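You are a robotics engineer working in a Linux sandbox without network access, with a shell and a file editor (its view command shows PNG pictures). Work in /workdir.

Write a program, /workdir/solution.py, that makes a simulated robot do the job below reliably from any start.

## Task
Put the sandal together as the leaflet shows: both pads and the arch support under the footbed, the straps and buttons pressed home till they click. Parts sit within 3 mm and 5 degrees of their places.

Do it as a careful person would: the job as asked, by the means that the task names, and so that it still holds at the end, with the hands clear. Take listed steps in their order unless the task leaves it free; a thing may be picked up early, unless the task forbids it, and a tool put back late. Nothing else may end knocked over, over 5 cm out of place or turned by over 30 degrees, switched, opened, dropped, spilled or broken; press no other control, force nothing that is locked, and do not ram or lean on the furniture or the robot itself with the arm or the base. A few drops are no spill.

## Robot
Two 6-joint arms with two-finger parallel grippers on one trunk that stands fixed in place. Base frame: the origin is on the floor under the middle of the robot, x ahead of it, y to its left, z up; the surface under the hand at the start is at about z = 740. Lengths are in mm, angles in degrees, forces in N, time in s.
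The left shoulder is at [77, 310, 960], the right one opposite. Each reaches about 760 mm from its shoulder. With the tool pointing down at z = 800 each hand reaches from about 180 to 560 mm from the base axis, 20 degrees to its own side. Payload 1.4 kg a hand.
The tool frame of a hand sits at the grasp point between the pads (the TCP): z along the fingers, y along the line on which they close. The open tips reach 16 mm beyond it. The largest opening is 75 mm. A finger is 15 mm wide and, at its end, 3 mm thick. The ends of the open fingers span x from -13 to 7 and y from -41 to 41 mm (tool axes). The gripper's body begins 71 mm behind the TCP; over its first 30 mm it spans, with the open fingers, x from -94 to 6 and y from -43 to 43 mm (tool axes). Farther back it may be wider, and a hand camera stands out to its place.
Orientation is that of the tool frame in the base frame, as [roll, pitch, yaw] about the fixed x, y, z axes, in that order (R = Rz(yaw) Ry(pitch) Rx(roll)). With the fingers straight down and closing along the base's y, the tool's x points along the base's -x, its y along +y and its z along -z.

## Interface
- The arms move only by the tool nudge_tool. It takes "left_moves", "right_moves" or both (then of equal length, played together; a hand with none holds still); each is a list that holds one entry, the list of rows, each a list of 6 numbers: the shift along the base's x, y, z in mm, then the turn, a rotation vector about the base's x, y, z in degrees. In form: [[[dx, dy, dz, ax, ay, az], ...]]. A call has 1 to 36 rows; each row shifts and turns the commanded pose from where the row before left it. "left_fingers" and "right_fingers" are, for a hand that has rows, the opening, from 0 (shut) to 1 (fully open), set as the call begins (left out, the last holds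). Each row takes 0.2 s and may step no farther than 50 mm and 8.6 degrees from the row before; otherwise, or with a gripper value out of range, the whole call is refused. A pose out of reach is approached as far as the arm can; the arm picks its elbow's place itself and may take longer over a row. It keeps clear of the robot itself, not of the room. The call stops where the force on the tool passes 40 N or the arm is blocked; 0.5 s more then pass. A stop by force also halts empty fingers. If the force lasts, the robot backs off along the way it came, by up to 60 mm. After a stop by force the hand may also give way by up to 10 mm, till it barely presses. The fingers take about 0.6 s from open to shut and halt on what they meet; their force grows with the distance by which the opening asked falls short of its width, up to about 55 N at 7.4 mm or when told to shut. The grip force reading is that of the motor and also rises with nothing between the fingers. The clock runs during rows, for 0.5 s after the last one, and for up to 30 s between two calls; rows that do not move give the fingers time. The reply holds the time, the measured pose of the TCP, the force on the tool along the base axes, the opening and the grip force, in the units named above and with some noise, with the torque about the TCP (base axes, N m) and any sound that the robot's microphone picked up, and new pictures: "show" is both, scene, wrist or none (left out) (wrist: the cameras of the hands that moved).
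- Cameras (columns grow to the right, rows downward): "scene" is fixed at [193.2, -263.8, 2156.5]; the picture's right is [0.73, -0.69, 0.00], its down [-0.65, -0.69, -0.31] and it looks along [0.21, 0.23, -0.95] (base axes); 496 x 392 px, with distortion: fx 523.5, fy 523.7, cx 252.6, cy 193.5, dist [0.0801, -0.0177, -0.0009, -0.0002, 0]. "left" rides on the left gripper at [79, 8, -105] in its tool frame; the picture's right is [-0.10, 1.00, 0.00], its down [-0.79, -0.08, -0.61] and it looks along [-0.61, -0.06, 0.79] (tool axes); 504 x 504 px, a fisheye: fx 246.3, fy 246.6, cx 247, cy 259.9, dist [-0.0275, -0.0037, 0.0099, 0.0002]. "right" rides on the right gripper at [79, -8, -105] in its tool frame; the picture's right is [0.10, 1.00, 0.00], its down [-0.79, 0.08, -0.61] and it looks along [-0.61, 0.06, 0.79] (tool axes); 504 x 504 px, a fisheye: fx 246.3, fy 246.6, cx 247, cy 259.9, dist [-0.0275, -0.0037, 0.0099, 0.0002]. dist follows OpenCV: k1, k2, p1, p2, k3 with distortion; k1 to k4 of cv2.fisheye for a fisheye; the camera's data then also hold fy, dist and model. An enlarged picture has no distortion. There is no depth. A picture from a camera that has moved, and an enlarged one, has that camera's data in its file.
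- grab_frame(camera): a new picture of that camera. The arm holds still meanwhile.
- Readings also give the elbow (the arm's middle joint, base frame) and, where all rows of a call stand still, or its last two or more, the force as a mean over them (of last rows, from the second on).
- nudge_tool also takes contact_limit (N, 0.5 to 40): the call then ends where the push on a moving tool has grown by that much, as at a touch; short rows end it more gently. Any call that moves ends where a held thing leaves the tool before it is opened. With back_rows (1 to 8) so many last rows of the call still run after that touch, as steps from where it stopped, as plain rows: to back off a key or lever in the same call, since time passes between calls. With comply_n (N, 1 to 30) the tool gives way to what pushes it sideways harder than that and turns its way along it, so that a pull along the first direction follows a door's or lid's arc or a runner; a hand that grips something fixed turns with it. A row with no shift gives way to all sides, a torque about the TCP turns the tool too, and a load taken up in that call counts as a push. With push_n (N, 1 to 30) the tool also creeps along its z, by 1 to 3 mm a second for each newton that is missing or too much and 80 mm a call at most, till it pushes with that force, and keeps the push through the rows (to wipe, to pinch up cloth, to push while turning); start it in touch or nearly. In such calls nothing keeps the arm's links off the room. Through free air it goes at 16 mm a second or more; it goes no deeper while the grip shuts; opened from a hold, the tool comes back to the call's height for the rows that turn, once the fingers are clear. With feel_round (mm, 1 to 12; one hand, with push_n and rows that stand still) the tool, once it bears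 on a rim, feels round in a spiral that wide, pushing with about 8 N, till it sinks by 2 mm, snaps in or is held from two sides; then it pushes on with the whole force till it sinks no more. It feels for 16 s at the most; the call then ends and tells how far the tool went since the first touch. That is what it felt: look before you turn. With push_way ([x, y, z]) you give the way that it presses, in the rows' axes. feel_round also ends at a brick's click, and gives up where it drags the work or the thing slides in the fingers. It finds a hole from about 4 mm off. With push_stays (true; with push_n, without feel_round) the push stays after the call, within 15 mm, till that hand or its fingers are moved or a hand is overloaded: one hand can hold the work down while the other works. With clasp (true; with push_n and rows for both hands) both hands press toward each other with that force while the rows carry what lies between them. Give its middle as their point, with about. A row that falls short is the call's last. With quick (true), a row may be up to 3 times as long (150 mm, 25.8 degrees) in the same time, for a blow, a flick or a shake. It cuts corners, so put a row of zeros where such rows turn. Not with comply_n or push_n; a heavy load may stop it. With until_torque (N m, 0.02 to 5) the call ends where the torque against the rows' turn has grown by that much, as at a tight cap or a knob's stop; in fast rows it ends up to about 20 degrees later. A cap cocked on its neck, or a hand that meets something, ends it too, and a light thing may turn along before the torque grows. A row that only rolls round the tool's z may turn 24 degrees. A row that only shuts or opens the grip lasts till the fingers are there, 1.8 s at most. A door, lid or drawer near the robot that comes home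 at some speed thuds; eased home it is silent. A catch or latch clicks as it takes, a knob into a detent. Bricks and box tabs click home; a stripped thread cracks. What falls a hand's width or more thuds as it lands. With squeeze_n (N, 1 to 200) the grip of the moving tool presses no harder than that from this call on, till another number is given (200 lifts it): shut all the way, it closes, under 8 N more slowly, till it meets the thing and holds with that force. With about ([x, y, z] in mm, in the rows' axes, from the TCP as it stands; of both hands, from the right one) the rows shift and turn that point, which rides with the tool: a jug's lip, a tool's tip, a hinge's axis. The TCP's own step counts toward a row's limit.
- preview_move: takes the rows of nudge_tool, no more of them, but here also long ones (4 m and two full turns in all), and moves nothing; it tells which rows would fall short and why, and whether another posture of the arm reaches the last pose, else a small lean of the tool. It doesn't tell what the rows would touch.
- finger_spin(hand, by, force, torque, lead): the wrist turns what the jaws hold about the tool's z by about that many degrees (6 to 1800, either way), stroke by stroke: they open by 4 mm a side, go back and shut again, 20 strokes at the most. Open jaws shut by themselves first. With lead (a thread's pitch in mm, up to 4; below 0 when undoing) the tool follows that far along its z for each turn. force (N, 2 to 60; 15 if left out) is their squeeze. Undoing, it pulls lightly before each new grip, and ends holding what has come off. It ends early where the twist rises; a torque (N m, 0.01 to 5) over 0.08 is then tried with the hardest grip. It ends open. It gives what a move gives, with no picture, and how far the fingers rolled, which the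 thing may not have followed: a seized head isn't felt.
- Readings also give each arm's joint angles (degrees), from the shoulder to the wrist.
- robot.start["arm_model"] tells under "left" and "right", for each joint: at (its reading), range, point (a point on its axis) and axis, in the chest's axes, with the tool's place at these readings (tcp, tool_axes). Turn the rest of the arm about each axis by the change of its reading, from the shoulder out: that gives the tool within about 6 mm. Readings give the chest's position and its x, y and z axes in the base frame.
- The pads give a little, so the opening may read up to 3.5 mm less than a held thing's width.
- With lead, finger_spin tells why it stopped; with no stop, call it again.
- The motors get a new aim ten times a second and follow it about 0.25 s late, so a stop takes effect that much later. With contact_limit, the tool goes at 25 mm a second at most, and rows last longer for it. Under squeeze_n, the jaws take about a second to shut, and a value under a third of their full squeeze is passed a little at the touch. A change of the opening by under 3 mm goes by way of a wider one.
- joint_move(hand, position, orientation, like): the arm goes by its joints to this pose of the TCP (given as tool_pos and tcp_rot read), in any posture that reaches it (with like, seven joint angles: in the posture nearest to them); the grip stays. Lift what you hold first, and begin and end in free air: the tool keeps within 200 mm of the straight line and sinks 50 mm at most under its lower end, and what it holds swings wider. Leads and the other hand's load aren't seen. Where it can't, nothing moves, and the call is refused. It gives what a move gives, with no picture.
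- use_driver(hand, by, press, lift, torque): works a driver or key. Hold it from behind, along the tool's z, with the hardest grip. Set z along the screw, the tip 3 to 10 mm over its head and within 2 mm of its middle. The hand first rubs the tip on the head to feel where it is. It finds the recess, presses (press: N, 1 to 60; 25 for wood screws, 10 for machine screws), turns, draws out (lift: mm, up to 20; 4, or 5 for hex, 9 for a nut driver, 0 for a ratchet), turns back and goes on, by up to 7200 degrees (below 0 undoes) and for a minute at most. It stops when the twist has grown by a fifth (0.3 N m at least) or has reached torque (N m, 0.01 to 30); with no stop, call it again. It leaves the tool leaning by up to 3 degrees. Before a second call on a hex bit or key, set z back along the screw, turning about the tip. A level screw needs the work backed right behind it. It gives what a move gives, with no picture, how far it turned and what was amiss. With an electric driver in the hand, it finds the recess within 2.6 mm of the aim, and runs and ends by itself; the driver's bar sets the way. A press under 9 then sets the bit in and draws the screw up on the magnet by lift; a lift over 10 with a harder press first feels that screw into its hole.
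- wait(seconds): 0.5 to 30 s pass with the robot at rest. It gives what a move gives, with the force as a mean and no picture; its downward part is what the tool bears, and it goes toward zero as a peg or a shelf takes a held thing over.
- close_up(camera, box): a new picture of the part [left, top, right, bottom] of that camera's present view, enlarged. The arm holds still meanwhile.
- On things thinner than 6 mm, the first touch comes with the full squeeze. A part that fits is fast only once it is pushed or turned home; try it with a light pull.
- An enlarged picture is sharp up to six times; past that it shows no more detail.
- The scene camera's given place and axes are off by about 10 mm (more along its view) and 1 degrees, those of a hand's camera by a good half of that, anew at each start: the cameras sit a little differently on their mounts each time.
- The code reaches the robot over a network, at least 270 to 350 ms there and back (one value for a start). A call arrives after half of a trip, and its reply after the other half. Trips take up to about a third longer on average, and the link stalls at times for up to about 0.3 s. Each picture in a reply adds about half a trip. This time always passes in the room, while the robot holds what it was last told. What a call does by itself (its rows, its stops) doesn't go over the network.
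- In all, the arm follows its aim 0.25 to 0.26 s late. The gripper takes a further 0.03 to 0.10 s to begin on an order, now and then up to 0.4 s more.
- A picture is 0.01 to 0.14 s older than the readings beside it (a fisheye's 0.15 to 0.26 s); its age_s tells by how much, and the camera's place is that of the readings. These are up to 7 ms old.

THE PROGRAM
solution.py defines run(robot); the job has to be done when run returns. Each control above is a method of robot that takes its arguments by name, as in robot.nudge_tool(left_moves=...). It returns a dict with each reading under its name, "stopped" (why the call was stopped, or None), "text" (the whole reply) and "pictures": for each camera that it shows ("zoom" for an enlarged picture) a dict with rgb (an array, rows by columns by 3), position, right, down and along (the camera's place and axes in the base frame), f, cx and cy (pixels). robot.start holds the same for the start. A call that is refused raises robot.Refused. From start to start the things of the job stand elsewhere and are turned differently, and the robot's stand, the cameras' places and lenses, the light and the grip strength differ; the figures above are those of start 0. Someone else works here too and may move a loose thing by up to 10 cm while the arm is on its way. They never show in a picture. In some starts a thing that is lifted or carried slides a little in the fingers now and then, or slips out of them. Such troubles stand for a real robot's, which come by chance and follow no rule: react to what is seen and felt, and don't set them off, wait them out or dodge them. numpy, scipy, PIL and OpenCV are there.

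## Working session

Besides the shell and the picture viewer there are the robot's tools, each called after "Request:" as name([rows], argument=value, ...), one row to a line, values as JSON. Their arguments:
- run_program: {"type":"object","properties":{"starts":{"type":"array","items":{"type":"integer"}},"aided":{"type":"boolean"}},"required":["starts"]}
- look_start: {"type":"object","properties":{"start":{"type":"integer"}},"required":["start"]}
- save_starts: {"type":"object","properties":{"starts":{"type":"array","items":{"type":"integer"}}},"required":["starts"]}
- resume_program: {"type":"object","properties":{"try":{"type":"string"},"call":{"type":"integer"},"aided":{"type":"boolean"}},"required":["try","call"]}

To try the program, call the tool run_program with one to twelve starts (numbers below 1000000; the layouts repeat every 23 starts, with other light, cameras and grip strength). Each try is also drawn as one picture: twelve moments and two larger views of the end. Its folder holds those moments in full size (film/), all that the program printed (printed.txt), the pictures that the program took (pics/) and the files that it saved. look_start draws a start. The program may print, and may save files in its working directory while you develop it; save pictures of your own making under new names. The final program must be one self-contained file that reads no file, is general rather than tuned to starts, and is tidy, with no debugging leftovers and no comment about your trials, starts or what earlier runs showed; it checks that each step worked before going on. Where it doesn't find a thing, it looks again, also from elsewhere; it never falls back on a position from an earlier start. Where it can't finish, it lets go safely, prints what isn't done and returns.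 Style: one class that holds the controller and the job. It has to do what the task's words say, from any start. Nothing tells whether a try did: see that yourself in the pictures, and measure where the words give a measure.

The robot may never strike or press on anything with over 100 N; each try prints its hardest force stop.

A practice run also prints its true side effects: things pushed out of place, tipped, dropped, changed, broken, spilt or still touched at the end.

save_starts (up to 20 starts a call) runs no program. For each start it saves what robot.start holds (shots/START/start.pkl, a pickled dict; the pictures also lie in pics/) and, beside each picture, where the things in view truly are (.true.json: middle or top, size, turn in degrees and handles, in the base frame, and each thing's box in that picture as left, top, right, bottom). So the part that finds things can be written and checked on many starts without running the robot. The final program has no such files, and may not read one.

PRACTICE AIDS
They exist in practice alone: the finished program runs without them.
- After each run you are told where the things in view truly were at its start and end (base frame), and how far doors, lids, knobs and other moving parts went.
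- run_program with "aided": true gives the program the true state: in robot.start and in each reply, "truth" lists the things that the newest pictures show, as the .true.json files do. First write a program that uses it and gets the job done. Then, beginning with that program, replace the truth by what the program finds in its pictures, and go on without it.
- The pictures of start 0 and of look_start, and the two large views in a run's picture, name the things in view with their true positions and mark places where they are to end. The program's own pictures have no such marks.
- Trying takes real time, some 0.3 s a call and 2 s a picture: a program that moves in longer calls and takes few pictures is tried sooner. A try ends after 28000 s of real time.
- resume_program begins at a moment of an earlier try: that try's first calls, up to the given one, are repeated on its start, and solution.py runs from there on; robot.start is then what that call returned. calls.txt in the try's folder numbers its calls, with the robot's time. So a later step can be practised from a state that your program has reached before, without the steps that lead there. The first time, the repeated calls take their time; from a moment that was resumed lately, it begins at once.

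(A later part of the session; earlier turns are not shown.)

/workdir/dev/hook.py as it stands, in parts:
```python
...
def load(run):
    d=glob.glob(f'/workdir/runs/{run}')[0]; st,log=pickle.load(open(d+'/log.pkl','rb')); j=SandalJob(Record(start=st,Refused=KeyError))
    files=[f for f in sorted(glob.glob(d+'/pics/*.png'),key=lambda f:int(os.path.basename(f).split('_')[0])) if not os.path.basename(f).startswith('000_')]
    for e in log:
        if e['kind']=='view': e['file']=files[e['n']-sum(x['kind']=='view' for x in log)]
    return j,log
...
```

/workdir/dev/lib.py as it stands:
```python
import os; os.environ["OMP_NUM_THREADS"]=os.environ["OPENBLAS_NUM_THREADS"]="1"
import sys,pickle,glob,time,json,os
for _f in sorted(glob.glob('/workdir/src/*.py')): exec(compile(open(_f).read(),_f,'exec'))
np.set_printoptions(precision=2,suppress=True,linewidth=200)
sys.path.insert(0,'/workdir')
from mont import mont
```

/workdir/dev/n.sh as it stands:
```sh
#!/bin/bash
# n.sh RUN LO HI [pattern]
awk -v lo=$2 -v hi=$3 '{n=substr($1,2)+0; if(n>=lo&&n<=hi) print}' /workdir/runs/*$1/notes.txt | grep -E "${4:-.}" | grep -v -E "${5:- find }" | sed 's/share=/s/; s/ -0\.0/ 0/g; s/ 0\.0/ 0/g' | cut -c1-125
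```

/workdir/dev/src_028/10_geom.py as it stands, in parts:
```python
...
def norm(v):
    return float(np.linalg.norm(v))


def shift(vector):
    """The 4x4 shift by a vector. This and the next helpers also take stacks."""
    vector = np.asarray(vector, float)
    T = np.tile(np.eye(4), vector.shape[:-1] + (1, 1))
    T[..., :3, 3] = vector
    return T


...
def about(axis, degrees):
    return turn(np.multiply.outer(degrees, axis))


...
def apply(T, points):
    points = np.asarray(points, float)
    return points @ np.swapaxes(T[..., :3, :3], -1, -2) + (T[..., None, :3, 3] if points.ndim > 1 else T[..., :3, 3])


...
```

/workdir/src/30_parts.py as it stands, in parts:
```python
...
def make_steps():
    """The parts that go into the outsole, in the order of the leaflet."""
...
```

```bash
cd /workdir; ls runs | tail -8; cat > dev/t_end.py <<'E'
# t_end.py globs: last true pose of every part in the outsole's frame (aided runs)
exec(open('/workdir/dev/hook.py').read())
seats={p.name:apply(p.seat,p.middle) for p in make_steps()}
for d in sorted(sum([glob.glob('/workdir/runs/'+g) for g in sys.argv[1:]],[])):
    st,log=pickle.load(open(d+'/log.pkl','rb')); last={}
    for e in log:
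        if e['kind']=='call' and e['reply'].get('truth') and e['name']!='nudge_tool':
            tr=e['reply']['truth']; o=[t for t in tr if 'outsole' in t['name']]
            if not o: continue
            W=inv(shift(np.r_[o[0]['centre'][:2],740])@about(Z,o[0]['yaw']))
            for t in tr:
                if 'board' in t['name'] or 'leaflet' in t['name'] or t is o[0]: continue
                p=apply(W,t['centre']); n=t['name']
                if 'button' in n: n='button of the '+('instep' if p[2]>89 else 'middle')+' strap'
                last[n]=(norm(p-seats[n]),t.get('tilt',0),0 if 'button' in n or 'pad' in n else abs((t['yaw']-o[0]['yaw']+90)%180-90))
    print(d[-3:],' '.join('%s %.1f/%.0f/%.0f'%(n[:4] if 'button' not in n else 'b'+n[14:17],*v) for n,v in sorted(last.items())))
E
python dev/t_end.py "029*"; for r in runs/029_*; do echo $r $(grep -c . $r/calls.txt) $(stat -c '%y' $r/log.pkl | cut -c12-19); done; dev/n.sh 029_start253 0 930 "foot (plan|pull|hooked|locate|pregrasp|closed)|outs (plan|pull|hooked|work)|toe +(plan|closed|down|leave|locate)"
```

```text
029_start253
029_start254
029_start255
029_start257
029_start259
029_start263
029_start271
029_start273
253 arch 1.1/0/1 ball 2.3/0/0 bins 1.3/0/0 bmid 1.4/0/0 foot 2.0/0/0 heel 1.5/0/0 inst 0.9/0/0 midd 1.3/0/1 toe  2.3/0/1
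254 arch 0.8/0/0 ball 0.9/0/0 bins 1.2/0/0 bmid 0.8/0/0 foot 1.3/0/0 heel 1.1/0/0 inst 0.6/0/0 midd 0.5/0/0 toe  0.8/0/0
255 arch 0.9/0/0 ball 1.8/0/0 bins 1.8/0/0 bmid 1.5/0/0 foot 1.5/0/1 heel 1.3/0/0 inst 1.5/0/1 midd 1.3/0/0 toe  1.2/0/0
257 arch 0.8/0/0 ball 1.0/0/0 bins 1.1/0/0 bmid 0.9/0/0 foot 1.3/0/0 heel 0.6/0/0 inst 0.6/0/0 midd 0.6/0/0 toe  1.3/0/0
259 arch 1.6/0/0 ball 1.6/0/0 bins 1.2/0/0 bmid 1.0/0/0 foot 1.0/0/0 heel 1.1/0/0 inst 0.7/0/0 midd 0.8/0/0 toe  0.7/0/0
263 arch 0.7/0/0 ball 0.7/0/0 bins 1.3/0/0 bmid 0.9/0/0 foot 1.0/0/0 heel 0.8/0/0 inst 0.8/0/0 midd 0.6/0/0 toe  1.4/0/0
271 arch 0.5/0/0 ball 1.2/0/0 bins 1.2/0/0 bmid 0.9/0/0 foot 1.3/0/0 heel 0.6/0/0 inst 0.7/0/0 midd 0.6/0/0 toe  1.0/0/0
273 arch 1.3/0/0 ball 0.5/0/0 bins 1.5/0/0 bmid 1.8/0/0 foot 2.0/0/0 heel 0.8/0/0 inst 1.1/0/0 midd 1.7/0/0 toe  1.7/0/0
runs/029_start253 926 01:29:35
runs/029_start254 403 01:07:41
runs/029_start255 486 01:12:37
runs/029_start257 435 01:09:21
runs/029_start259 376 01:05:56
runs/029_start263 680 01:19:50
runs/029_start271 576 01:15:16
runs/029_start273 694 01:20:43
#40 outs work [498 -108 740] cost=104.69 stay=385.13
#60 outs work [498 -108 740] cost=76.69 stay=383.86
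#65 outs plan  hand=0 k=0 cost=inf ease=inf skew=8.70
#65 outs pull  cost=8.03
#72 outs hooked  way=[-96. -28.   0.]
#115 outs plan  hand=1 k=480 cost=78.75 ease=2.07 skew=2.07
#270 foot locate d[1.2 -0.5 4.9 0.6 -0.2 0.5] tilt 0 s0.97 merit=262.00
#270 foot plan  hand=0 k=0 cost=inf ease=5.74 skew=7.39
#270 foot pull  cost=5.10
#273 foot pregrasp d[-0.5 0.5 1.1 0.4 0.7 0] tilt 1 s1.00 merit=400.00
#276 foot hooked  way=[-41.  18.   0.]
#317 foot locate d[1.4 -0.7 3.4 0.3 -1.0 0.2] tilt 0 s1.00 merit=278.00
#317 foot plan  hand=0 k=0 cost=inf ease=0.17 skew=7.39
#317 foot pull  cost=3.46
#320 foot pregrasp d[0.1 -0.2 0.8 0.3 0.7 0] tilt 1 s1.00 merit=399.00
#323 foot hooked  way=[-42.  16.   0.]
#364 foot locate d[1.7 -0.6 2.5 0.2 -1.0 0.2] tilt 0 s0.99 merit=276.00
#364 foot plan  hand=0 k=0 cost=inf ease=0.00 skew=7.39
#364 foot pull  cost=2.23
#367 foot pregrasp d[0.2 -0.4 1.9 0.4 0.6 -0.1] tilt 1 s1.00 merit=400.00
#370 foot hooked  way=[-43.  13.   0.]
#411 foot locate d[2.5 -0.8 2.0 0 -0.7 -0.1] tilt 0 s0.97 merit=263.00
#411 foot plan  hand=0 k=0 cost=inf ease=0.00 skew=7.39
#411 foot pull  cost=1.32
#414 foot pregrasp d[0.5 0.1 1.1 0.4 0 -0.1] tilt 0 s1.00 merit=361.00
#417 foot hooked  way=[-40. -21.   0.]
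#458 foot locate d[2.6 -1.3 1.4 0.1 -0.7 -0.1] tilt 0 s0.97 merit=264.00
#458 foot plan  hand=0 k=0 cost=inf ease=0.00 skew=7.39
#458 foot pull  cost=0.73
#461 foot pregrasp d[0.3 0.2 1.3 0.3 0.2 -0.1] tilt 0 s1.00 merit=372.00
#464 foot hooked  way=[-43.  12.   0.]
#506 foot locate d[2.2 -0.8 0.4 0.2 -1.3 -0.1] tilt 0 s0.96 merit=257.00
#506 foot plan  hand=0 k=0 cost=inf ease=0.00 skew=7.39
#506 foot pull  cost=0.73
#509 foot pregrasp d[0.6 0.1 0.9 0.4 0.1 -0.2] tilt 0 s1.00 merit=377.00
#512 foot hooked  way=[-45.   7.   0.]
#553 foot locate d[1.7 -0.4 0.8 0 -0.7 0] tilt 0 s0.94 merit=238.00
#553 foot plan  hand=0 k=0 cost=inf ease=0.00 skew=7.39
#553 foot pull  cost=0.73
#556 foot pregrasp d[1.1 0.5 0.4 0.4 0.4 -0.2] tilt 0 s1.00 merit=372.00
#559 foot hooked  way=[-45.   2.   0.]
#630 outs work [426 -12 740] cost=24.75 stay=50.84
#634 outs plan  hand=1 k=480 cost=26.82 ease=2.07 skew=2.07
#673 foot locate d[1.5 -1.1 0.6 -0.3 0 -0.1] tilt 1 s0.97 merit=246.48
#673 foot plan  hand=0 k=165 cost=0.56 ease=0.00 skew=0.00
#676 foot pregrasp d[0.7 0.5 0.3 0.3 0 0.1] tilt 0 s0.93 merit=281.38
#680 foot closed w 54.2 off=[-0.8 -0.5 -1.   0.1  0.2  0.2] opening=65.71
#700 toe  locate d[0.5 1.1 1.6 -0.5 0.4 0] tilt 179 s0.84 merit=168.72
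#700 toe  plan  hand=1 k=604 cost=64.57 ease=1.97 skew=0.24
#707 toe  closed w 5.5 off=[ 0.4  0.8  0.3 -0.1  0.4  0.2] opening=16.45
#714 toe  down [6.6 4.2 -4.8 1.4 -1.7 0] F[-7 -6 9]
#714 toe  leave  opening=37.50 nearness=[19. 27. 37.] costs=[0. 0. 0.]
#721 toe  locate d[3.8 1.1 -1.8 -2.0 1.7 -0.2] tilt 179 s0.80 merit=135.90
#721 toe  plan  hand=0 k=556 cost=50.68 ease=1.50 skew=0.20
#728 toe  closed w 5.7 off=[1.3 0.2 0.4 0.1 0.  0.3] opening=16.58
#735 toe  down [-2.2 -1.0 0.6 -0.9 0.2 0] F[1 2 8]
#735 toe  leave  opening=29.20 nearness=[16. 25. 36.] costs=[0. 0. 1.]
#741 toe  locate d[9.5 5.3 -11.5 -17.1 29.9 0.3] tilt 90 s0.97 merit=236.26
#741 toe  plan  hand=0 k=655 cost=40.27 ease=0.14 skew=5.68
#748 toe  closed w 9.8 off=[-0.7  0.9 -0.8 -0.1 -0.1 -0. ] opening=22.15
#755 toe  down [2.3 -4.2 0.3 -1.9 -1.8 -1.1] F[-3 -0 10]
#755 toe  leave  opening=25.80 nearness=[ 4.  9. 16.] costs=[1. 0. 0.]
#761 toe  locate d[2.0 -1.2 1.1 1.9 1.6 1.2] tilt 0 s0.95 merit=170.88
#761 toe  plan  hand=0 k=514 cost=14.55 ease=0.06 skew=0.00
#768 toe  closed w 21.1 off=[ 0.2  0.5 -1.   0.   0.   0.2] opening=32.00
```

```bash
cd /workdir; dev/n.sh 029_start253 40 135 "outs" " find | grip | align" | cut -c1-120; dev/n.sh 029_start273 290 700 "bmid|bins|#" " find | align|outs|toe |midd|inst |ready| aim " | sed 's/merit=.*//' | cut -c1-110
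```

```text
#40 outs survey 
#40 outs work [498 -108 740] cost=104.69 stay=385.13
#60 outs work [498 -108 740] cost=76.69 stay=383.86
#65 outs locate d[3.2 0.9 -2.2 -0.2 -1.3 0.2] tilt 0 s0.92 merit=221.27
#65 outs plan  hand=0 k=0 cost=inf ease=inf skew=8.70
#65 outs pull  cost=8.03
#69 outs pregrasp d[-1.2 0.7 -1.5 -0.2 0.8 0.1] tilt 1 s0.91 merit=304.77
#72 outs hooked  way=[-96. -28.   0.]
#111 outs survey 
#115 outs locate d[1.5 -0.3 -2.4 0.1 -1.3 -0.1] tilt 0 s0.86 merit=188.22
#115 outs plan  hand=1 k=480 cost=78.75 ease=2.07 skew=2.07
#118 outs pregrasp d[0.6 1.1 -0.1 -0.5 0.4 0.1] tilt 1 s0.91 merit=212.65
#122 outs closed w 68.1 off=[-0.3 -0.5 -0.6  0.   0.  -0.1] opening=75.00
#124 outs place  place=0 goals=60 cost=76.71
#129 outs down [1.1 -0.9 -0.6 -0.7 -0.5 -0.1] F[-8 -4 7]
#129 outs leave  opening=75.00 nearness=[13. 23. 33.] costs=[0. 0. 0.]
#135 outs locate d[-1.4 -2.0 -1.5 0.6 0.4 0] tilt 0 s0.92 merit=214.07
#334 bmid locate d[1.2 1.8 4.6 -28.9 -11.4 119.4] tilt 37 s0.93 
#334 bmid plan  hand=0 k=0 cost=inf ease=inf skew=9.24
#391 bmid locate d[0.6 2.4 3.8 -30.5 -9.6 118.6] tilt 36 s0.93 
#391 bmid plan  hand=1 k=4 cost=32.24 ease=13.91 skew=4.58
#394 bmid pregrasp d[-0.7 1.2 2.5 0.3 0 0.4] tilt 36 s0.89 
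#398 bmid closed w 19.1 off=[ 0.2 -0.4  0.7 -0.1 -0.  -0. ] opening=30.86
#400 bmid grip [0.0 0 0 0 0 0] s0.00 
#401 bmid place  place=11 goals=0 cost=0.41
#404 bmid grip [0.5 1.7 -0.6 5.0 -2.0 5.3] s0.97 
#406 bmid down [-1.1 0.6 -1.9 0.3 1.1 -0.9] F[4 -2 4]
#406 bmid leave  opening=43.10 nearness=[28. 38. 49.] costs=[0. 0. 0.]
#464 bmid locate d[0.6 1.7 -7.1 42.5 92.1 -59.3] tilt 90 s0.75 
#464 bmid plan  hand=1 k=3 cost=18.90 ease=0.00 skew=0.00
#467 bmid pregrasp d[0.7 -2.6 -2.3 0.4 0.6 -0.2] tilt 90 s0.91 
#471 bmid closed w 18.6 off=[ 0.   0.5 -1.  -0.1  0.  -0.2] opening=29.99
#473 bmid grip [-0.4 0.3 -0.3 0 1.2 0.8] s0.92 
#473 bmid place  place=113 goals=1 cost=18.33
#476 bmid grip [-1.8 -0.6 0.8 -3.6 7.6 -4.2] s0.97 
#478 bmid down [-1.1 -0.4 -2.3 -0.3 0 -0.2] F[-0 -2 8]
#478 bmid leave  opening=42.60 nearness=[26. 36. 47.] costs=[0. 0. 0.]
#484 bmid locate d[0.6 2.4 -3.3 -20.2 -28.1 106.9] tilt 0 s0.90 
#484 bmid plan  hand=1 k=45 cost=1.29 ease=1.27 skew=0.00
#487 bmid pregrasp d[-0.8 -0.3 -0.1 1.1 -0.2 0] tilt 1 s0.88 
#491 bmid closed w 18.5 off=[-0.1 -1.5  0.5  0.1 -0.2 -0.1] opening=29.97
#493 bmid grip [0.9 0.2 0.3 -0.1 0 -0.1] s1.00 
#493 bmid place  place=0 goals=1 cost=0.00
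#497 bmid grip [-0.1 0 0.2 0.1 0.3 0.2] s0.88 
#500 bmid grip [-0.2 0 0 0.1 0.7 0.2] s0.86 
     #502  snap
#502 bmid touch [0.6 -0.5 -1.5 -0.1 -0.2 -0.2] F[4 2 11]
#509 bmid check  off=0.99 s0.87
#513 bins locate d[4.0 0 3.6 4.8 46.0 2.4] tilt 39 s0.92 
#513 bins plan  hand=1 k=48 cost=9.32 ease=0.75 skew=9.24
#516 bins pregrasp d[1.5 -0.8 2.3 -0.8 0.6 2.3] tilt 40 s0.82 
#520 bins closed w 0 off=[ 0.7  0.6  0.1  0.1  0.1 -0.1] opening=29.88
#575 bmid check  off=0.80 s0.85
#579 bins locate d[4.1 0.3 3.6 6.5 43.2 -3.7] tilt 36 s0.92 
#579 bins plan  hand=1 k=42 cost=9.24 ease=0.24 skew=9.24
#582 bins pregrasp d[-1.9 -2.4 1.4 1.0 -1.0 -2.8] tilt 35 s0.91 
#586 bins closed w 0 off=[-0.   0.1 -0.1  0.1 -0.3 -0.1] opening=30.21
#641 bmid check  off=0.97 s0.87
#645 bins locate d[3.0 1.0 5.1 1.3 8.5 0.9] tilt 0 s0.90 
#645 bins plan  hand=1 k=45 cost=1.34 ease=1.34 skew=0.00
#648 bins pregrasp d[0.2 2.2 0.7 0 -0.9 0.9] tilt 1 s0.94 
#652 bins closed w 18.7 off=[-0.3  0.4 -0.4 -0.  -0.1 -0.2] opening=29.97
#654 bins grip [0.2 0.1 -1.0 -0.2 -0.7 0] s1.00 
#654 bins place  place=0 goals=1 cost=0.00
#658 bins grip [0.2 -0.1 -0.4 -0.4 0.2 0] s0.64 
#661 bins grip [0.2 0.1 -0.2 0.5 -0.3 0] s0.91 
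     #665  snap
#665 bins touch [-0.5 1.5 -1.8 0.6 0.1 -0.1] F[-4 -4 8]
#672 bins check  off=0.97 s0.88
#686 bmid check  off=1.05 s0.85
#691 bins check  off=1.11 s0.84
```

```bash
cd /workdir; ls; wc -l src/*.py; cat dev/build.py; cat dev/sol_main.py
```

```text
__pycache__
dev
mont.py
o1.txt
o2.txt
pics
runs
shots
solution.py
src
start0
tab.py
tab2.py
   145 src/10_geom.py
   180 src/20_solid.py
   219 src/30_parts.py
   123 src/40_arm.py
   250 src/50_vision.py
    50 src/60_room.py
   989 src/70_job.py
  1956 total
import glob,re,sys
s='\n\n'.join(open(f).read().strip('\n')+'\n' for f in sorted(glob.glob('/workdir/src/*.py')))
s=s.replace('    def note(self, *things):\n        pass\n\n','')
s=re.sub(r'^ *self\.note\(.*\n','',s,flags=re.M)
s=re.sub(r'\n{4,}','\n\n\n',s)
assert 'note(' not in s
compile(s,'solution','exec')
open(sys.argv[1] if len(sys.argv)>1 else '/workdir/dev/built.py','w').write(s); print(len(s.splitlines()),'lines; longest',max(map(len,s.splitlines())))
exec(open('/workdir/dev/hook.py').read())
def run(robot):
    j=Dev(robot)
    try: j.run()
    finally: j.dump()
```

```bash
cd /workdir; cat src/70_job.py
```

```text
# ---------------------------------------------------------------- the job

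# Where the right hand looks at the table from (x, y, z, pitch, yaw, lean); the left hand mirrors them.
LOOKOUTS = [(240, -300, 1010, 3, 0, 0), (290, -310, 1000, 0, -70, 12), (350, -330, 1000, 5, 80, -32),
            (490, -320, 1090, 38, 60, -15), (460, -310, 1060, 30, 0, 0), (520, -110, 1090, 35, -60, 0),
            (300, -110, 1010, 8, 15, 0), (310, -240, 900, -8, -15, 0)]
APPROACH = 35.0  # from how far back a hand comes to a part, or with it to its place
REGRIP = 14.0  # the cost of setting a part down on its way
PULL = 11.0  # a sole that costs more to grip is first drawn nearer
PATIENCE = 7  # how many attempts in a row may end with no further part in place
RISES = [(0, 0), (50, 0), (110, 20), (190, 60)]  # up and toward the shoulder, at either end of a way


class SandalJob:
    def __init__(self, robot):
        self.robot = robot
        self.readings = robot.start
        self.arms = [self.make_arm(hand, side) for hand, side in zip(HANDS, (1, -1))]
        self.outsole = make_outsole()
        self.steps = make_steps()
        self.footbed = self.steps[3]
        self.boards = [make_board(), make_board()]
        self.leaflet = make_leaflet()
        self.parts = [self.outsole] + self.steps
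        self.sockets = np.zeros(MAP_SIZE, bool)
        self.chest = np.array(robot.start["chest position"])
        self.anchors, self.sightings = [], []
        self.setbacks = (RuntimeError, robot.Refused)

    def make_arm(self, hand, side):
        start = self.robot.start
        pivots = start["arm_model"][hand]["point"]
        arm = Record(hand=hand, side=side, base=shift(np.add(start["chest position"], [*pivots[0][:2], pivots[1][2]])),
                     errors=USUAL_ERRORS.copy(), lag=np.zeros(6), sag=np.zeros(6), samples=0, parked=False,
                     held=None, grip=None, span=0.0, picked_at=None, lens=start["pictures"][hand], grey=np.full(3, 110, np.float32))
        arm.goal = self.joints(arm)
        arm.mount = frame(CAMERA_AT * [1, side, 1], *(inv(self.read_tool(arm)) @ camera_pose(arm.lens))[:3, :3].T)
        return arm

    # ------------------------------------------------------------ readings and motion

    def read_tool(self, arm):
        roll, pitch, yaw = self.readings[f"{arm.hand}_tcp_rot"]
        return shift(self.readings[f"{arm.hand}_tool_pos"]) @ about(Z, yaw) @ about(Y, pitch) @ about(X, roll)

    def joints(self, arm):
        return joints_at(inv(arm.base) @ self.read_tool(arm))

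    def width(self, arm):
        return self.readings[f"{arm.hand}_gripper_width"]

    def tool(self, arm, q=None):
        """Where the tool truly is, now or at these joint readings."""
        return true_tool(arm.base, self.joints(arm) if q is None else q, arm.errors)

    def joints_for(self, arm, pose, exact=True):
        """The joint readings at which the tool truly has this pose."""
        q = joints_at(inv(moved(arm.base, arm.errors[12:18])) @ pose @ shift(-arm.errors[18:]))
        return q - (deflection(q - arm.errors[:6], arm.errors) if exact else arm.errors[:6])

    def nudge(self, arm, rows, opening=None, **options):
        """Plays rows of any number. A stop, a row that falls short or the loss of the held part is a setback."""
        if opening is not None:
            options[f"{arm.hand}_fingers"] = float(np.clip(opening / FULL_OPENING, 0, 1))
        for first in range(0, len(rows), 36):
            options[f"{arm.hand}_moves"] = [np.round(rows[first:first + 36], 4).tolist()]
            self.readings = self.robot.nudge_tool(**options)
            self.listen(arm)
            if arm.held and self.width(arm) < arm.span / 2:
                part, arm.held = arm.held, None
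                raise RuntimeError(f"the {part.name} has slipped out of the {arm.hand} hand")
            if self.readings["stopped"]:
                raise RuntimeError(self.readings["stopped"])
            if "out of reach" in self.readings["text"]:
                raise RuntimeError(f"the {arm.hand} arm cannot go there")

    def listen(self, arm):
        """A snap tells that the held part has clicked home; after a pop, any fastened part may be loose."""
        heard = self.readings.get("heard") or ""
        if "snap" in heard and arm.held and arm.held.clicks:
            arm.held.seated = True
        if "pop" in heard:
            for part in self.steps:
                part.doubted = part.seated and part.clicks
            raise RuntimeError("something has popped out")

    def start_afresh(self, arm):
        """Counts further moves from where the hand is, wherever its command lies."""
        arm.goal, arm.sag, arm.samples = self.joints(arm), np.zeros(6), 0

    def drive(self, arm, path, opening=None):
        """Plays joint readings, one a row. The command leads each joint by its sag and by its friction."""
        commands = [arm.goal + arm.sag + arm.lag]
        for q in path:
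            arm.lag = np.where(np.abs(q - arm.goal) > 0.04, np.sign(q - arm.goal) * FRICTION, arm.lag)
            arm.goal = q
            commands.append(q + arm.sag + arm.lag)
        poses = chain(commands)[:, 6]
        rows = gap(poses[1:], poses[:-1])
        parts = np.int32(np.maximum(np.linalg.norm(rows[:, :3], axis=1) / 49, np.linalg.norm(rows[:, 3:], axis=1) / 8.5)) + 1
        self.nudge(arm, np.repeat(rows / parts[:, None], parts, 0), opening)

    def glide(self, arm, pose, pace=10.0):
        """Goes along a straight line, by pace in each row."""
        start = self.tool(arm, arm.goal)
        step = gap(pose, start)
        rows = int(max(norm(step[:3]) / pace, norm(step[3:]) / 4)) + 1
        self.drive(arm, self.joints_for(arm, moved(start, np.outer(np.arange(1, rows + 1) / rows, step))))

    def close_in(self, arm, pose, way=-Z):
        """Comes to a pose as if moving along way, and learns how far the joints sag there.

        Every joint takes a run-up, so that its friction is known.
        """
        q = self.joints_for(arm, pose)
        run_up = np.where(self.joints_for(arm, shift(way) @ pose) < q, -RUN_UP, RUN_UP)
        self.drive(arm, [q - run_up, q - run_up / 2, q])
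        if norm((self.tool(arm) - pose)[:3, 3]) > 30:
            raise RuntimeError(f"the {arm.hand} hand does not get where it should")
        arm.samples = min(arm.samples + 1, 4)
        short = (arm.goal - self.joints(arm)) / arm.samples
        arm.sag, arm.goal = arm.sag + short, arm.goal - short

    def press(self, arm, force, rows):
        """Lets the hand creep straight down for so many rows, or back, till it pushes with this force."""
        before = self.joints(arm)
        self.nudge(arm, np.zeros((rows, 6)), push_n=force, push_way=[0, 0, -1])
        arm.goal = arm.goal + self.joints(arm) - before

    def set_fingers(self, arm, opening):
        self.nudge(arm, np.zeros((3, 6)), opening)

    def joint_path(self, arm, stations):
        """Joint readings from here through the stations, one for each row."""
        path = [arm.goal]
        for q in stations:
            poses = chain(np.linspace(path[-1], q, 21))[:, 6]
            steps = gap(poses[1:], poses[:-1])
            rows = 20 * max(np.linalg.norm(steps[:, :3], axis=1).max() / 40, np.linalg.norm(steps[:, 3:], axis=1).max() / 7)
            path += list(np.linspace(path[-1], q, int(rows) + 2)[1:])
        return np.array(path[1:])

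    def lifted(self, arm, q, up, back):
        tool = self.tool(arm, q)
        inward = unit((arm.base - tool)[:3, 3] * [1, 1, 0])
        return np.clip(self.joints_for(arm, shift(Z * up + inward * back) @ tool), LOW + 1, HIGH - 1) if up else q

    def route(self, arm, goal):
        """Stations of a short way to the joint readings goal that keeps clear of everything."""
        start, room = self.joints(arm), self.room(arm)
        points = HAND + OPENS * FULL_OPENING * 0.6
        if arm.held:
            points = np.vstack([points, apply(inv(arm.grip), arm.held.skin[:100])])
        firsts, lasts = ([self.lifted(arm, q, *rise) for rise in RISES] for q in (start, goal))
        routes = np.array([[start, a, b, c, goal] for a in firsts for c in lasts
                           for b in ((a + c) / 2, self.lookout(arm, 0), np.r_[(a + c)[0] / 2, self.lookout(arm, 0)[1:]])])
        tools = self.tool(arm, np.linspace(routes[:, :-1], routes[:, 1:], 10, axis=2))
        steps = gap(tools[:, :, 1:], tools[:, :, :-1])
        length = np.linalg.norm(steps * [1, 1, 1, 2, 2, 2], axis=-1)
        lack = MARGINS[-1] - clearance(room, apply(tools[:, :, 1:], points)).min(-1)
        return routes[(length * (1 + (np.minimum(lack, 70) / 16) ** 4)).sum((1, 2)).argmin(), 1:]

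    def travel(self, arm, goal, opening=None):
        """Takes a hand to the joint readings goal, the other one waiting out of its way."""
        for other in self.arms:
            if other is not arm and not other.parked:
                self.park(other)
        self.follow_route(arm, goal, opening)

    def follow_route(self, arm, goal, opening=None):
        arm.parked = False
        self.start_afresh(arm)
        self.drive(arm, [*self.joint_path(arm, self.route(arm, goal)), goal], opening)

    def park(self, arm):
        self.follow_route(arm, self.lookout(arm, 0))
        arm.parked = True

    def lookout(self, arm, k):
        x, y, z, pitch, yaw, lean = LOOKOUTS[k]
        return self.joints_for(arm, shift((x, -y * arm.side, z)) @ about(Y, -pitch) @ down(-yaw * arm.side, lean))

    # ------------------------------------------------------------ free space

    def standing(self, without=()):
        """The parts whose places are known and that no hand holds."""
        held = [part for arm in self.arms if arm.held for part in self.with_contents(arm.held)]
        away = [part.name for part in (*without, *held)]
        return [part for part in self.parts if part.pose is not None and part.name not in away]

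    def with_contents(self, part):
        return [part] + [other for other in self.steps if other.seated and part is self.outsole]

    def table_top(self):
        """The cells that are surely on the table: those between the things that lie on it."""
        return area(np.vstack([apply(thing.pose, thing.skin[:400]) for thing in self.boards + self.standing()]))

    def leaflet_heights(self):
        top = self.leaflet.shape.V.max(0)
        x, y = np.moveaxis((np.moveaxis(np.indices(MAP_SIZE), 0, -1) * CELL + MAP_CORNER - self.leaflet.pose[:2, 3]) @ self.leaflet.pose[:2, :2], -1, 0)
        return np.float32(TABLE + np.clip(x / top[0], 0, 1) * top[2] * (np.abs(y) < top[1] + 3))

    def ground(self):
        """The heights of all that stays in place. Far from the known table there may be walls."""
        heights = np.full(MAP_SIZE, TABLE, np.float32)
        if self.leaflet.pose is not None:
            shoulders = area(np.array([(0, -330), (0, 330), (200, 330), (200, -330)]))
            known = area(np.argwhere(self.table_top() | shoulders)[::20] * CELL + MAP_CORNER)
            heights += np.maximum(0, distance_to(known) - 70) ** 2 / 25
            for board in self.boards:
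                heights[area(apply(board.pose, board.shape.V))] = BOARD_TOP
            heights[self.sockets] = SOCKET_TOP
            heights = np.maximum(heights, self.leaflet_heights())
        heights[area(self.chest + box(*CHEST, 1000))] = self.chest[2] + CHEST[1, 2]
        return heights

    def heights(self, without=()):
        heights = self.ground()
        for part in self.standing(without):
            on_map(heights, apply(part.pose, part.skin))
        return heights

    def room(self, arm, without=()):
        """What a hand has to keep clear of, the other hand in its waiting place included."""
        heights = self.heights(without)
        other = self.arms[arm is self.arms[0]]
        heights[area(apply(self.tool(other, self.lookout(other, 0)), HAND))] = 1300
        return swell(heights)

    def settled(self, part, T):
        """A measured pose, raised or lowered till the part rests on what is under it."""
        points = apply(T, part.skin)
        under = cv2.erode(self.heights(self.with_contents(part)), np.ones((5, 5)))
        return raised(T, np.clip((under[cells(points)] - points[:, 2]).max(), -10, 10))

    def vantage(self, part, earlier=()):
        """A hand and its joint readings for a good look at a part, from elsewhere than the earlier views."""
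        best, point = (np.inf, None, None), apply(part.pose, part.middle)
        pitch, yaw, distance = (a.ravel() for a in np.meshgrid([-20, 0, 15, 30, 45], range(-90, 91, 30), [0, 50, 110, 200]))
        distance = distance + max(210, 2.2 * part.radius)
        for arm in self.arms:
            turns = about(Z, heading(point - arm.base[:3, 3])) @ about(Y, -pitch) @ about(Z, yaw) @ down()
            poses = shift(point) @ turns @ shift(-apply(arm.mount, np.outer(distance, (0, -0.3, 0.95))))
            q = self.joints_for(arm, poses)
            toward = unit((poses @ arm.mount)[:, :3, 3] - point)
            room = self.room(arm, [part])
            free = clearance(room, apply(poses, HAND + OPENS * FULL_OPENING)).min(-1)
            sight = clearance(room, point + toward[:, None] * np.outer(distance, np.linspace(0.12, 0.9, 25))[..., None]).min(-1)
            cost = strain(q) + (44 - free) ** 2 / 100 + 10 * np.clip(1 - sight / 12, 0, 2) + distance / 50 + 10 * (1 - toward[:, 2]) + arm.parked
            for view in earlier:
                cost += 8 * np.exp(-(np.linalg.norm(toward - unit(view.pose[:3, 3] - point), axis=1) / 0.6) ** 2)
            if cost.min() < best[0] and not arm.held:
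                best = (cost.min(), arm, q[cost.argmin()])
        return best[1:]

    # ------------------------------------------------------------ pictures

    def view(self, arm, cam):
        """A hand camera's picture, with the joint readings and the opening that belong to it."""
        view = make_view(cam, self.tool(arm) @ arm.mount)
        view.arm, view.q, view.width = arm, self.joints(arm), self.width(arm)
        view.mask = self.robot_mask(view)
        view.grey, view.likeness, view.unexplained = arm.grey, {}, 1 - view.mask
        return view

    def robot_mask(self, view):
        """Where the robot itself, or the rim of the lens, fills a view."""
        to_camera = inv(view.pose)
        clouds = [apply(inv(view.arm.mount), piece) for piece in hand_pieces(view.width)[2:-1]]
        edges = np.linspace(*CHEST[:, 1], 12)
        clouds += [apply(to_camera, self.chest + box((CHEST[0, 0], a, CHEST[0, 2]), (CHEST[1, 0], b, CHEST[1, 2]), 40))
                   for a, b in zip(edges, edges[1:])]
        for arm in self.arms:
            frames = arm.base @ chain(self.joints(arm))
            clouds += [apply(to_camera, middle + ball(ARM_RADIUS)) for middle in arm_balls(frames)[:10 if arm is view.arm else 12]]
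            if arm is not view.arm:
                clouds += [apply(to_camera @ frames[6], piece) for piece in hand_pieces(self.width(arm))]
< truncated lines 278-691 >
...gers(arm, 0)
        self.note("closed", part, Record(off=gap(reached, tool).round(1), opening=opening))
        if not max(part.widths[number] - 6, 1.5) < self.width(arm) < opening - 2.5:
            self.withdraw(arm, opening)
            raise RuntimeError(f"the fingers have missed the {part.name}")
        arm.held, arm.span, arm.picked_at = part, self.width(arm), self.tool(arm)
        plain = fold @ part.grips[number]
        arm.grip = plain @ shift(apply(inv(plain) @ reached, PAD_MIDDLE) * [1, 0, 1] - PAD_MIDDLE)
        return reached

    def lift(self, arm, reached):
        """Lifts the gripped part, which may or may not have come round as the fingers shut."""
        self.glide(arm, raised(self.tool(arm), APPROACH))
        self.check_grip(arm, self.look_at_hand(arm), [reached, moved(reached, gap(arm.grip, reached) / 2)])

    def look_at_hand(self, arm):
        return [self.look_at(arm, surroundings(arm.held, self.held_pose(arm)))]

    def held_pose(self, arm):
        return self.tool(arm) @ inv(arm.grip)

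    def withdraw(self, arm, opening, distance=APPROACH):
        arm.held = None
        self.set_fingers(arm, opening)
        self.glide(arm, self.tool(arm) @ shift(-distance * Z), 7)

    def let_go(self, arm):
        self.withdraw(arm, self.width(arm) + LEEWAY)

    def leave_standing(self, arm):
        """Opens the fingers as wide as there is room round the held part, and backs away till they are clear of it."""
        room, tool, points = self.room(arm), self.tool(arm), cKDTree(apply(arm.held.pose, arm.held.skin))
        openings = np.minimum(self.width(arm) + LEEWAY * np.array([1, 1.6, 2.4, 3.2]), FULL_OPENING)
        hands = apply(tool, HAND + OPENS * openings[:, None, None])
        opening = openings[np.argmax(np.minimum(points.query(hands)[0].min(-1), 11) + 3 * np.minimum(clearance(room, hands).min(-1), 4))]
        distances = APPROACH + np.array([0, 12, 24])
        ends = tool @ shift(-np.outer(distances, Z))
        nearness = points.query(apply(ends, HAND + OPENS * opening))[0].min(-1)
        costs = self.tightness(arm, room, ends, np.full(3, opening)) + strain(self.joints_for(arm, ends))
        self.note("leave", arm.held, Record(opening=opening, nearness=nearness.round(), costs=costs.round()))
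        self.withdraw(arm, opening, distances[np.argmin(costs - np.minimum(nearness, 25))])

    def set_down(self, arm, pose):
        part = arm.held
        self.travel(arm, self.joints_for(arm, raised(pose, 28) @ arm.grip))
        self.close_in(arm, raised(pose, 20) @ arm.grip)
        if self.measure_grip(arm, self.look_at_hand(arm)):
            self.close_in(arm, raised(pose, 10) @ arm.grip)
        self.press(arm, 6, 10)
        self.note("down", part, Record(pose=pose))
        self.put(part, self.settled(part, self.held_pose(arm)))
        self.leave_standing(arm)

    def aim(self, arm, work, pressing=False):
        """Looks at the held part and its seat together; gives the outsole's pose, near work, as this hand sees it."""
        part, views = arm.held, [self.picture(arm)]
        if part is not self.footbed:
            points = np.vstack([surroundings(part, self.held_pose(arm)), surroundings(part, work @ part.seat)])
            views.append(self.close_up(arm, apply(inv(views[0].pose), points)))
        if not pressing:
            self.check_grip(arm, views)
        for view in views:
            view.blockers = [triangles(part.shape, inv(view.pose) @ self.held_pose(arm))]
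        found = fit_large(self.whole(self.outsole).shape, work, views)
        self.note("aim", part, found)
        if found.share < 0.35:
            raise RuntimeError("the outsole is not where it was seen")
        return found.pose

    def hover(self, arm, pose, tolerance):
        """Brings the held part to a pose, again and again till the joints happen to stop near enough."""
        feet = arm.held.skin[arm.held.skin[:, 2] < 3][:60]
        for count in range(12):
            self.close_in(arm, pose @ arm.grip)
            off = apply(self.held_pose(arm), feet) - apply(pose, feet)
            if np.linalg.norm(off[:, :2], axis=1).max() < tolerance * (1 + count / 6) and abs(off[:, 2].mean()) < 2.5:
                return

    def has_entered(self, arm, work):
        """Whether the held part has sunk into its place on the outsole, rather than onto a rim."""
        off = (self.held_pose(arm) - work @ arm.held.seat)[:3, 3]
        self.note("entered", arm.held, Record(pose=work @ arm.held.seat))
        return off[2] < arm.held.proud and norm(off[:2]) < 7

    def press_home(self, arm):
        """Presses the held part, which has entered its place, harder and harder till it clicks."""
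        for force in arm.held.forces:
            if not arm.held.seated:
                self.press(arm, force, 6)
                self.note("pushed", arm.held, Record(pose=self.outsole.pose @ arm.held.seat))
        self.press(arm, 6, 4)

    def leave_seated(self, arm, work):
        part = arm.held
        part.seated = True
        self.put(self.outsole, shift([*work[:2, 3], self.outsole.pose[2, 3]]) @ about(Z, heading(work[:3, 0])))
        self.let_go(arm)
        self.check(part)

    def seat(self, arm, fold):
        """Puts the held part into its place on the outsole, and presses it home."""
        part, work = arm.held, self.outsole.pose

        def over(height):
            return raised(work @ part.seat @ fold, part.entry + height)

        self.travel(arm, self.joints_for(arm, over(26) @ arm.grip))
        self.close_in(arm, over(18) @ arm.grip)
        if part is not self.footbed:
            work = self.aim(arm, work)
        for _ in range(4):
            self.close_in(arm, over(6) @ arm.grip)
            work = self.aim(arm, work)
            self.hover(arm, over(4), part.tolerance)
            self.note("ready", part, Record(pose=over(-part.entry)))
            self.press(arm, 8, 7)
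            self.note("touch", part, Record(pose=over(-part.entry)))
            entered = part.seated or self.has_entered(arm, self.aim(arm, work, True))
            if entered and part.clicks:
                self.press_home(arm)
            if part.seated or (entered and not part.clicks):
                return self.leave_seated(arm, work)
            self.glide(arm, raised(self.tool(arm), (over(14) @ arm.grip - self.tool(arm))[2, 3]), 5)
            arm.samples = 0
        raise RuntimeError(f"the {part.name} does not go into its place")

    def misfit(self, part, views):
        """How far the views show a part from its place, each view being set right by the outsole."""
        work, rest = self.outsole.pose, self.whole(self.outsole, part).shape
        due, aligned = work @ part.seat, []
        for view in views:
            view.blockers = [triangles(part.top, inv(view.pose) @ due)]
            found = fit_large(rest, work, [view])
            pose = work @ inv(found.pose) @ view.pose
            aligned.append(make_view(view.cam, pose, [triangles(rest, inv(pose) @ work)] * part.clicks, view.mask))
            self.note("align", part, found)
        found = best_of((fit(part.top, T, aligned, (3, 2, 1.5, 1, 0.7), (3, 6), slack=0.4) for T in jogged(due, 4)), 0.85)
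        off = np.linalg.norm(apply(found.pose, part.top.V) - apply(due, part.top.V), axis=1).max()
        self.note("check", part, Record(off=off, share=found.share))
        return off if found.share > 0.5 else np.inf

    def in_place(self, part):
        """Whether a part is seen to sit in its place; before it says no, it also looks from elsewhere."""
        limit, views = 6 if part.clicks else 3, self.inspect(part, 35)
        return self.misfit(part, views) < limit or self.misfit(part, self.inspect(part, 35, views)) < limit

    def check(self, part):
        if not self.in_place(part):
            part.seated = False
            raise RuntimeError(f"the {part.name} does not sit in its place")

    def carry(self, arm, plan, seating):
        """Chooses among the places of a plan for the held part; gives its pose there and whether that is a goal.

        Where none can be reached with this grip, the part goes back to where it was.
        """
        part = arm.held
        efforts = self.efforts(part, plan.places, arm, arm.grip[None], np.array([arm.span + LEEWAY]), self.room(arm))[:, 0] + plan.rest[:, None]
        efforts[:plan.goals] += seating
        if efforts.min(initial=np.inf) == np.inf:
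            return self.settled(part, arm.picked_at @ inv(arm.grip)), False
        place, fold = np.unravel_index(efforts.argmin(), efforts.shape)
        self.note("place", part, Record(place=place, goals=plan.goals, cost=efforts.min()))
        return plan.places[place] @ part.folds[fold], place < plan.goals

    def bring(self, part, goals=None, costs=None, reserved=None):
        """Takes a part to one of the goals, or else into its seat. Where the grip has to change, it is set down on the way.

        A part that stands in its seat already is only pressed home.
        """
        seating = part.seating if goals is None else np.zeros(len(part.grips))
        to_seat = goals is None
        if to_seat:
            goals, costs = raised(self.outsole.pose @ part.seat, part.entry)[None], np.zeros(1)
            part.seated = part.doubted = False
        for _ in range(7):
            self.locate(part)
            near = to_seat and norm((part.pose - goals[0])[:2, 3]) < 12
            if near and not part.clicks and self.in_place(part):
                part.seated = True
                return self.put(self.outsole, self.outsole.pose)
            plan = self.prospects(part, goals, costs, seating, reserved)
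            hand, k, fold = np.unravel_index(plan.picks.argmin(), plan.picks.shape)
            self.note("plan", part, Record(hand=hand, k=k, cost=plan.picks.min(), ease=plan.ease, skew=part.ways.costs[k]))
            if part.hooks and len(self.with_contents(part)) == 1 and (plan.ease > PULL or plan.picks.min() == np.inf):
                cost, *pull = self.best_pull(part)
                self.note("pull", part, Record(cost=cost))
                if cost < plan.ease + 1.5 * PULL:
                    self.pull(part, *pull)
                    continue
            if plan.picks.min() == np.inf:
                raise RuntimeError(f"no hand reaches the {part.name}")
            arm = self.arms[hand]
            reached = self.grasp(part, arm, k, part.folds[fold])
            if near and part.clicks and self.has_entered(arm, self.aim(arm, self.outsole.pose)):
                self.press_home(arm)
                return self.leave_seated(arm, self.outsole.pose)
            self.lift(arm, reached)
            pose, arrived = self.carry(arm, plan, seating[part.ways.grip[k]])
            if arrived and to_seat:
                return self.seat(arm, inv(goals[0]) @ pose)
            self.set_down(arm, pose)
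            if arrived:
                return None
        raise RuntimeError(f"the {part.name} does not get any nearer to its place")

    def to_do(self):
        return [part for part in self.steps if not part.seated]

    def place_outsole(self):
        """Brings the outsole to where the hands can work on it, clearing that place first.

        It stays where it is while a loose part lies on it, and a sandal half done is less readily moved.
        """
        for _ in range(6):
            poses, costs, distances = self.work_places()
            best = costs.argmin()
            self.note("work", self.outsole, Record(pose=poses[best], cost=costs[best], stay=costs[0]))
            outline = area(apply(self.outsole.pose, self.outsole.skin))
            laden = any(outline[cells(apply(part.pose, part.middle))] for part in self.to_do())
            if laden or costs[0] < costs[best] + REGRIP * (1 + 2 * self.footbed.seated):
                return
            if distances[best].min() < 12:
                reserved = distance_to(area(apply(poses[best], self.outsole.skin))) < 60
                part = self.to_do()[distances[best].argmin()]
                goals = self.stopovers(part, reserved)
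                self.bring(part, goals, np.zeros(len(goals)), reserved)
            else:
                free = np.argsort(np.where(distances.min(1) < 12, np.inf, costs))[:60]
                self.bring(self.outsole, poses[free], costs[free])
                return

    def on_top(self, part):
        return part.seated and not any(other.seated and part.name in other.covers for other in self.steps)

    def review(self):
        """Measures where the outsole lies, and makes sure that the topmost of its parts are still in place."""
        self.locate(self.outsole)
        for part in filter(self.on_top, self.steps):
            self.check(part)

    def put_aside(self, arm):
        """Sets the held part down well away from the outsole, in case that has been moved."""
        part = arm.held
        places = self.stopovers(part, distance_to(area(apply(self.outsole.pose, self.outsole.skin))) < 60)
        self.set_down(arm, self.carry(arm, Record(places=places, rest=np.zeros(len(places)), goals=0), 0)[0])

    def free_hands(self):
        """Takes the hands out of whatever they were doing, setting down what they hold."""
        for arm in self.arms:
            if arm.held and arm.held.seated:
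                self.start_afresh(arm)
                self.let_go(arm)
            if not arm.parked and self.outsole.pose is not None:
                self.start_afresh(arm)
                self.drive(arm, self.joint_path(arm, [self.lifted(arm, arm.goal, 20, 0)]))
            if arm.held:
                self.put_aside(arm)

    def assemble(self):
        self.survey()
        if self.to_do():
            self.place_outsole()
        self.review()
        for part in self.steps:
            if not part.seated or (part.doubted and self.on_top(part)):
                self.bring(part)
        self.review()

    def attempt(self, *actions):
        """Does the actions in turn; tells whether they went without a setback."""
        try:
            for action in actions:
                action()
        except self.setbacks as setback:
            print(f"Setback: {setback}.")
            return False
        return True

    def retire(self):
        self.free_hands()
        for arm in self.arms:
            self.park(arm)

    def run(self):
        done, fewest, stalls = False, len(self.steps), 0
        while not done and stalls < PATIENCE:
            done = self.attempt(self.free_hands, self.assemble)
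            stalls = 0 if len(self.to_do()) < fewest else stalls + 1
            fewest = min(fewest, len(self.to_do()))
        any(self.attempt(self.retire) for _ in range(3))
        if done:
            print("The sandal is put together.")
        else:
            print("Not done:", ", ".join(part.name for part in self.to_do()) or "the last look at the sandal")


def run(robot):
    SandalJob(robot).run()
```

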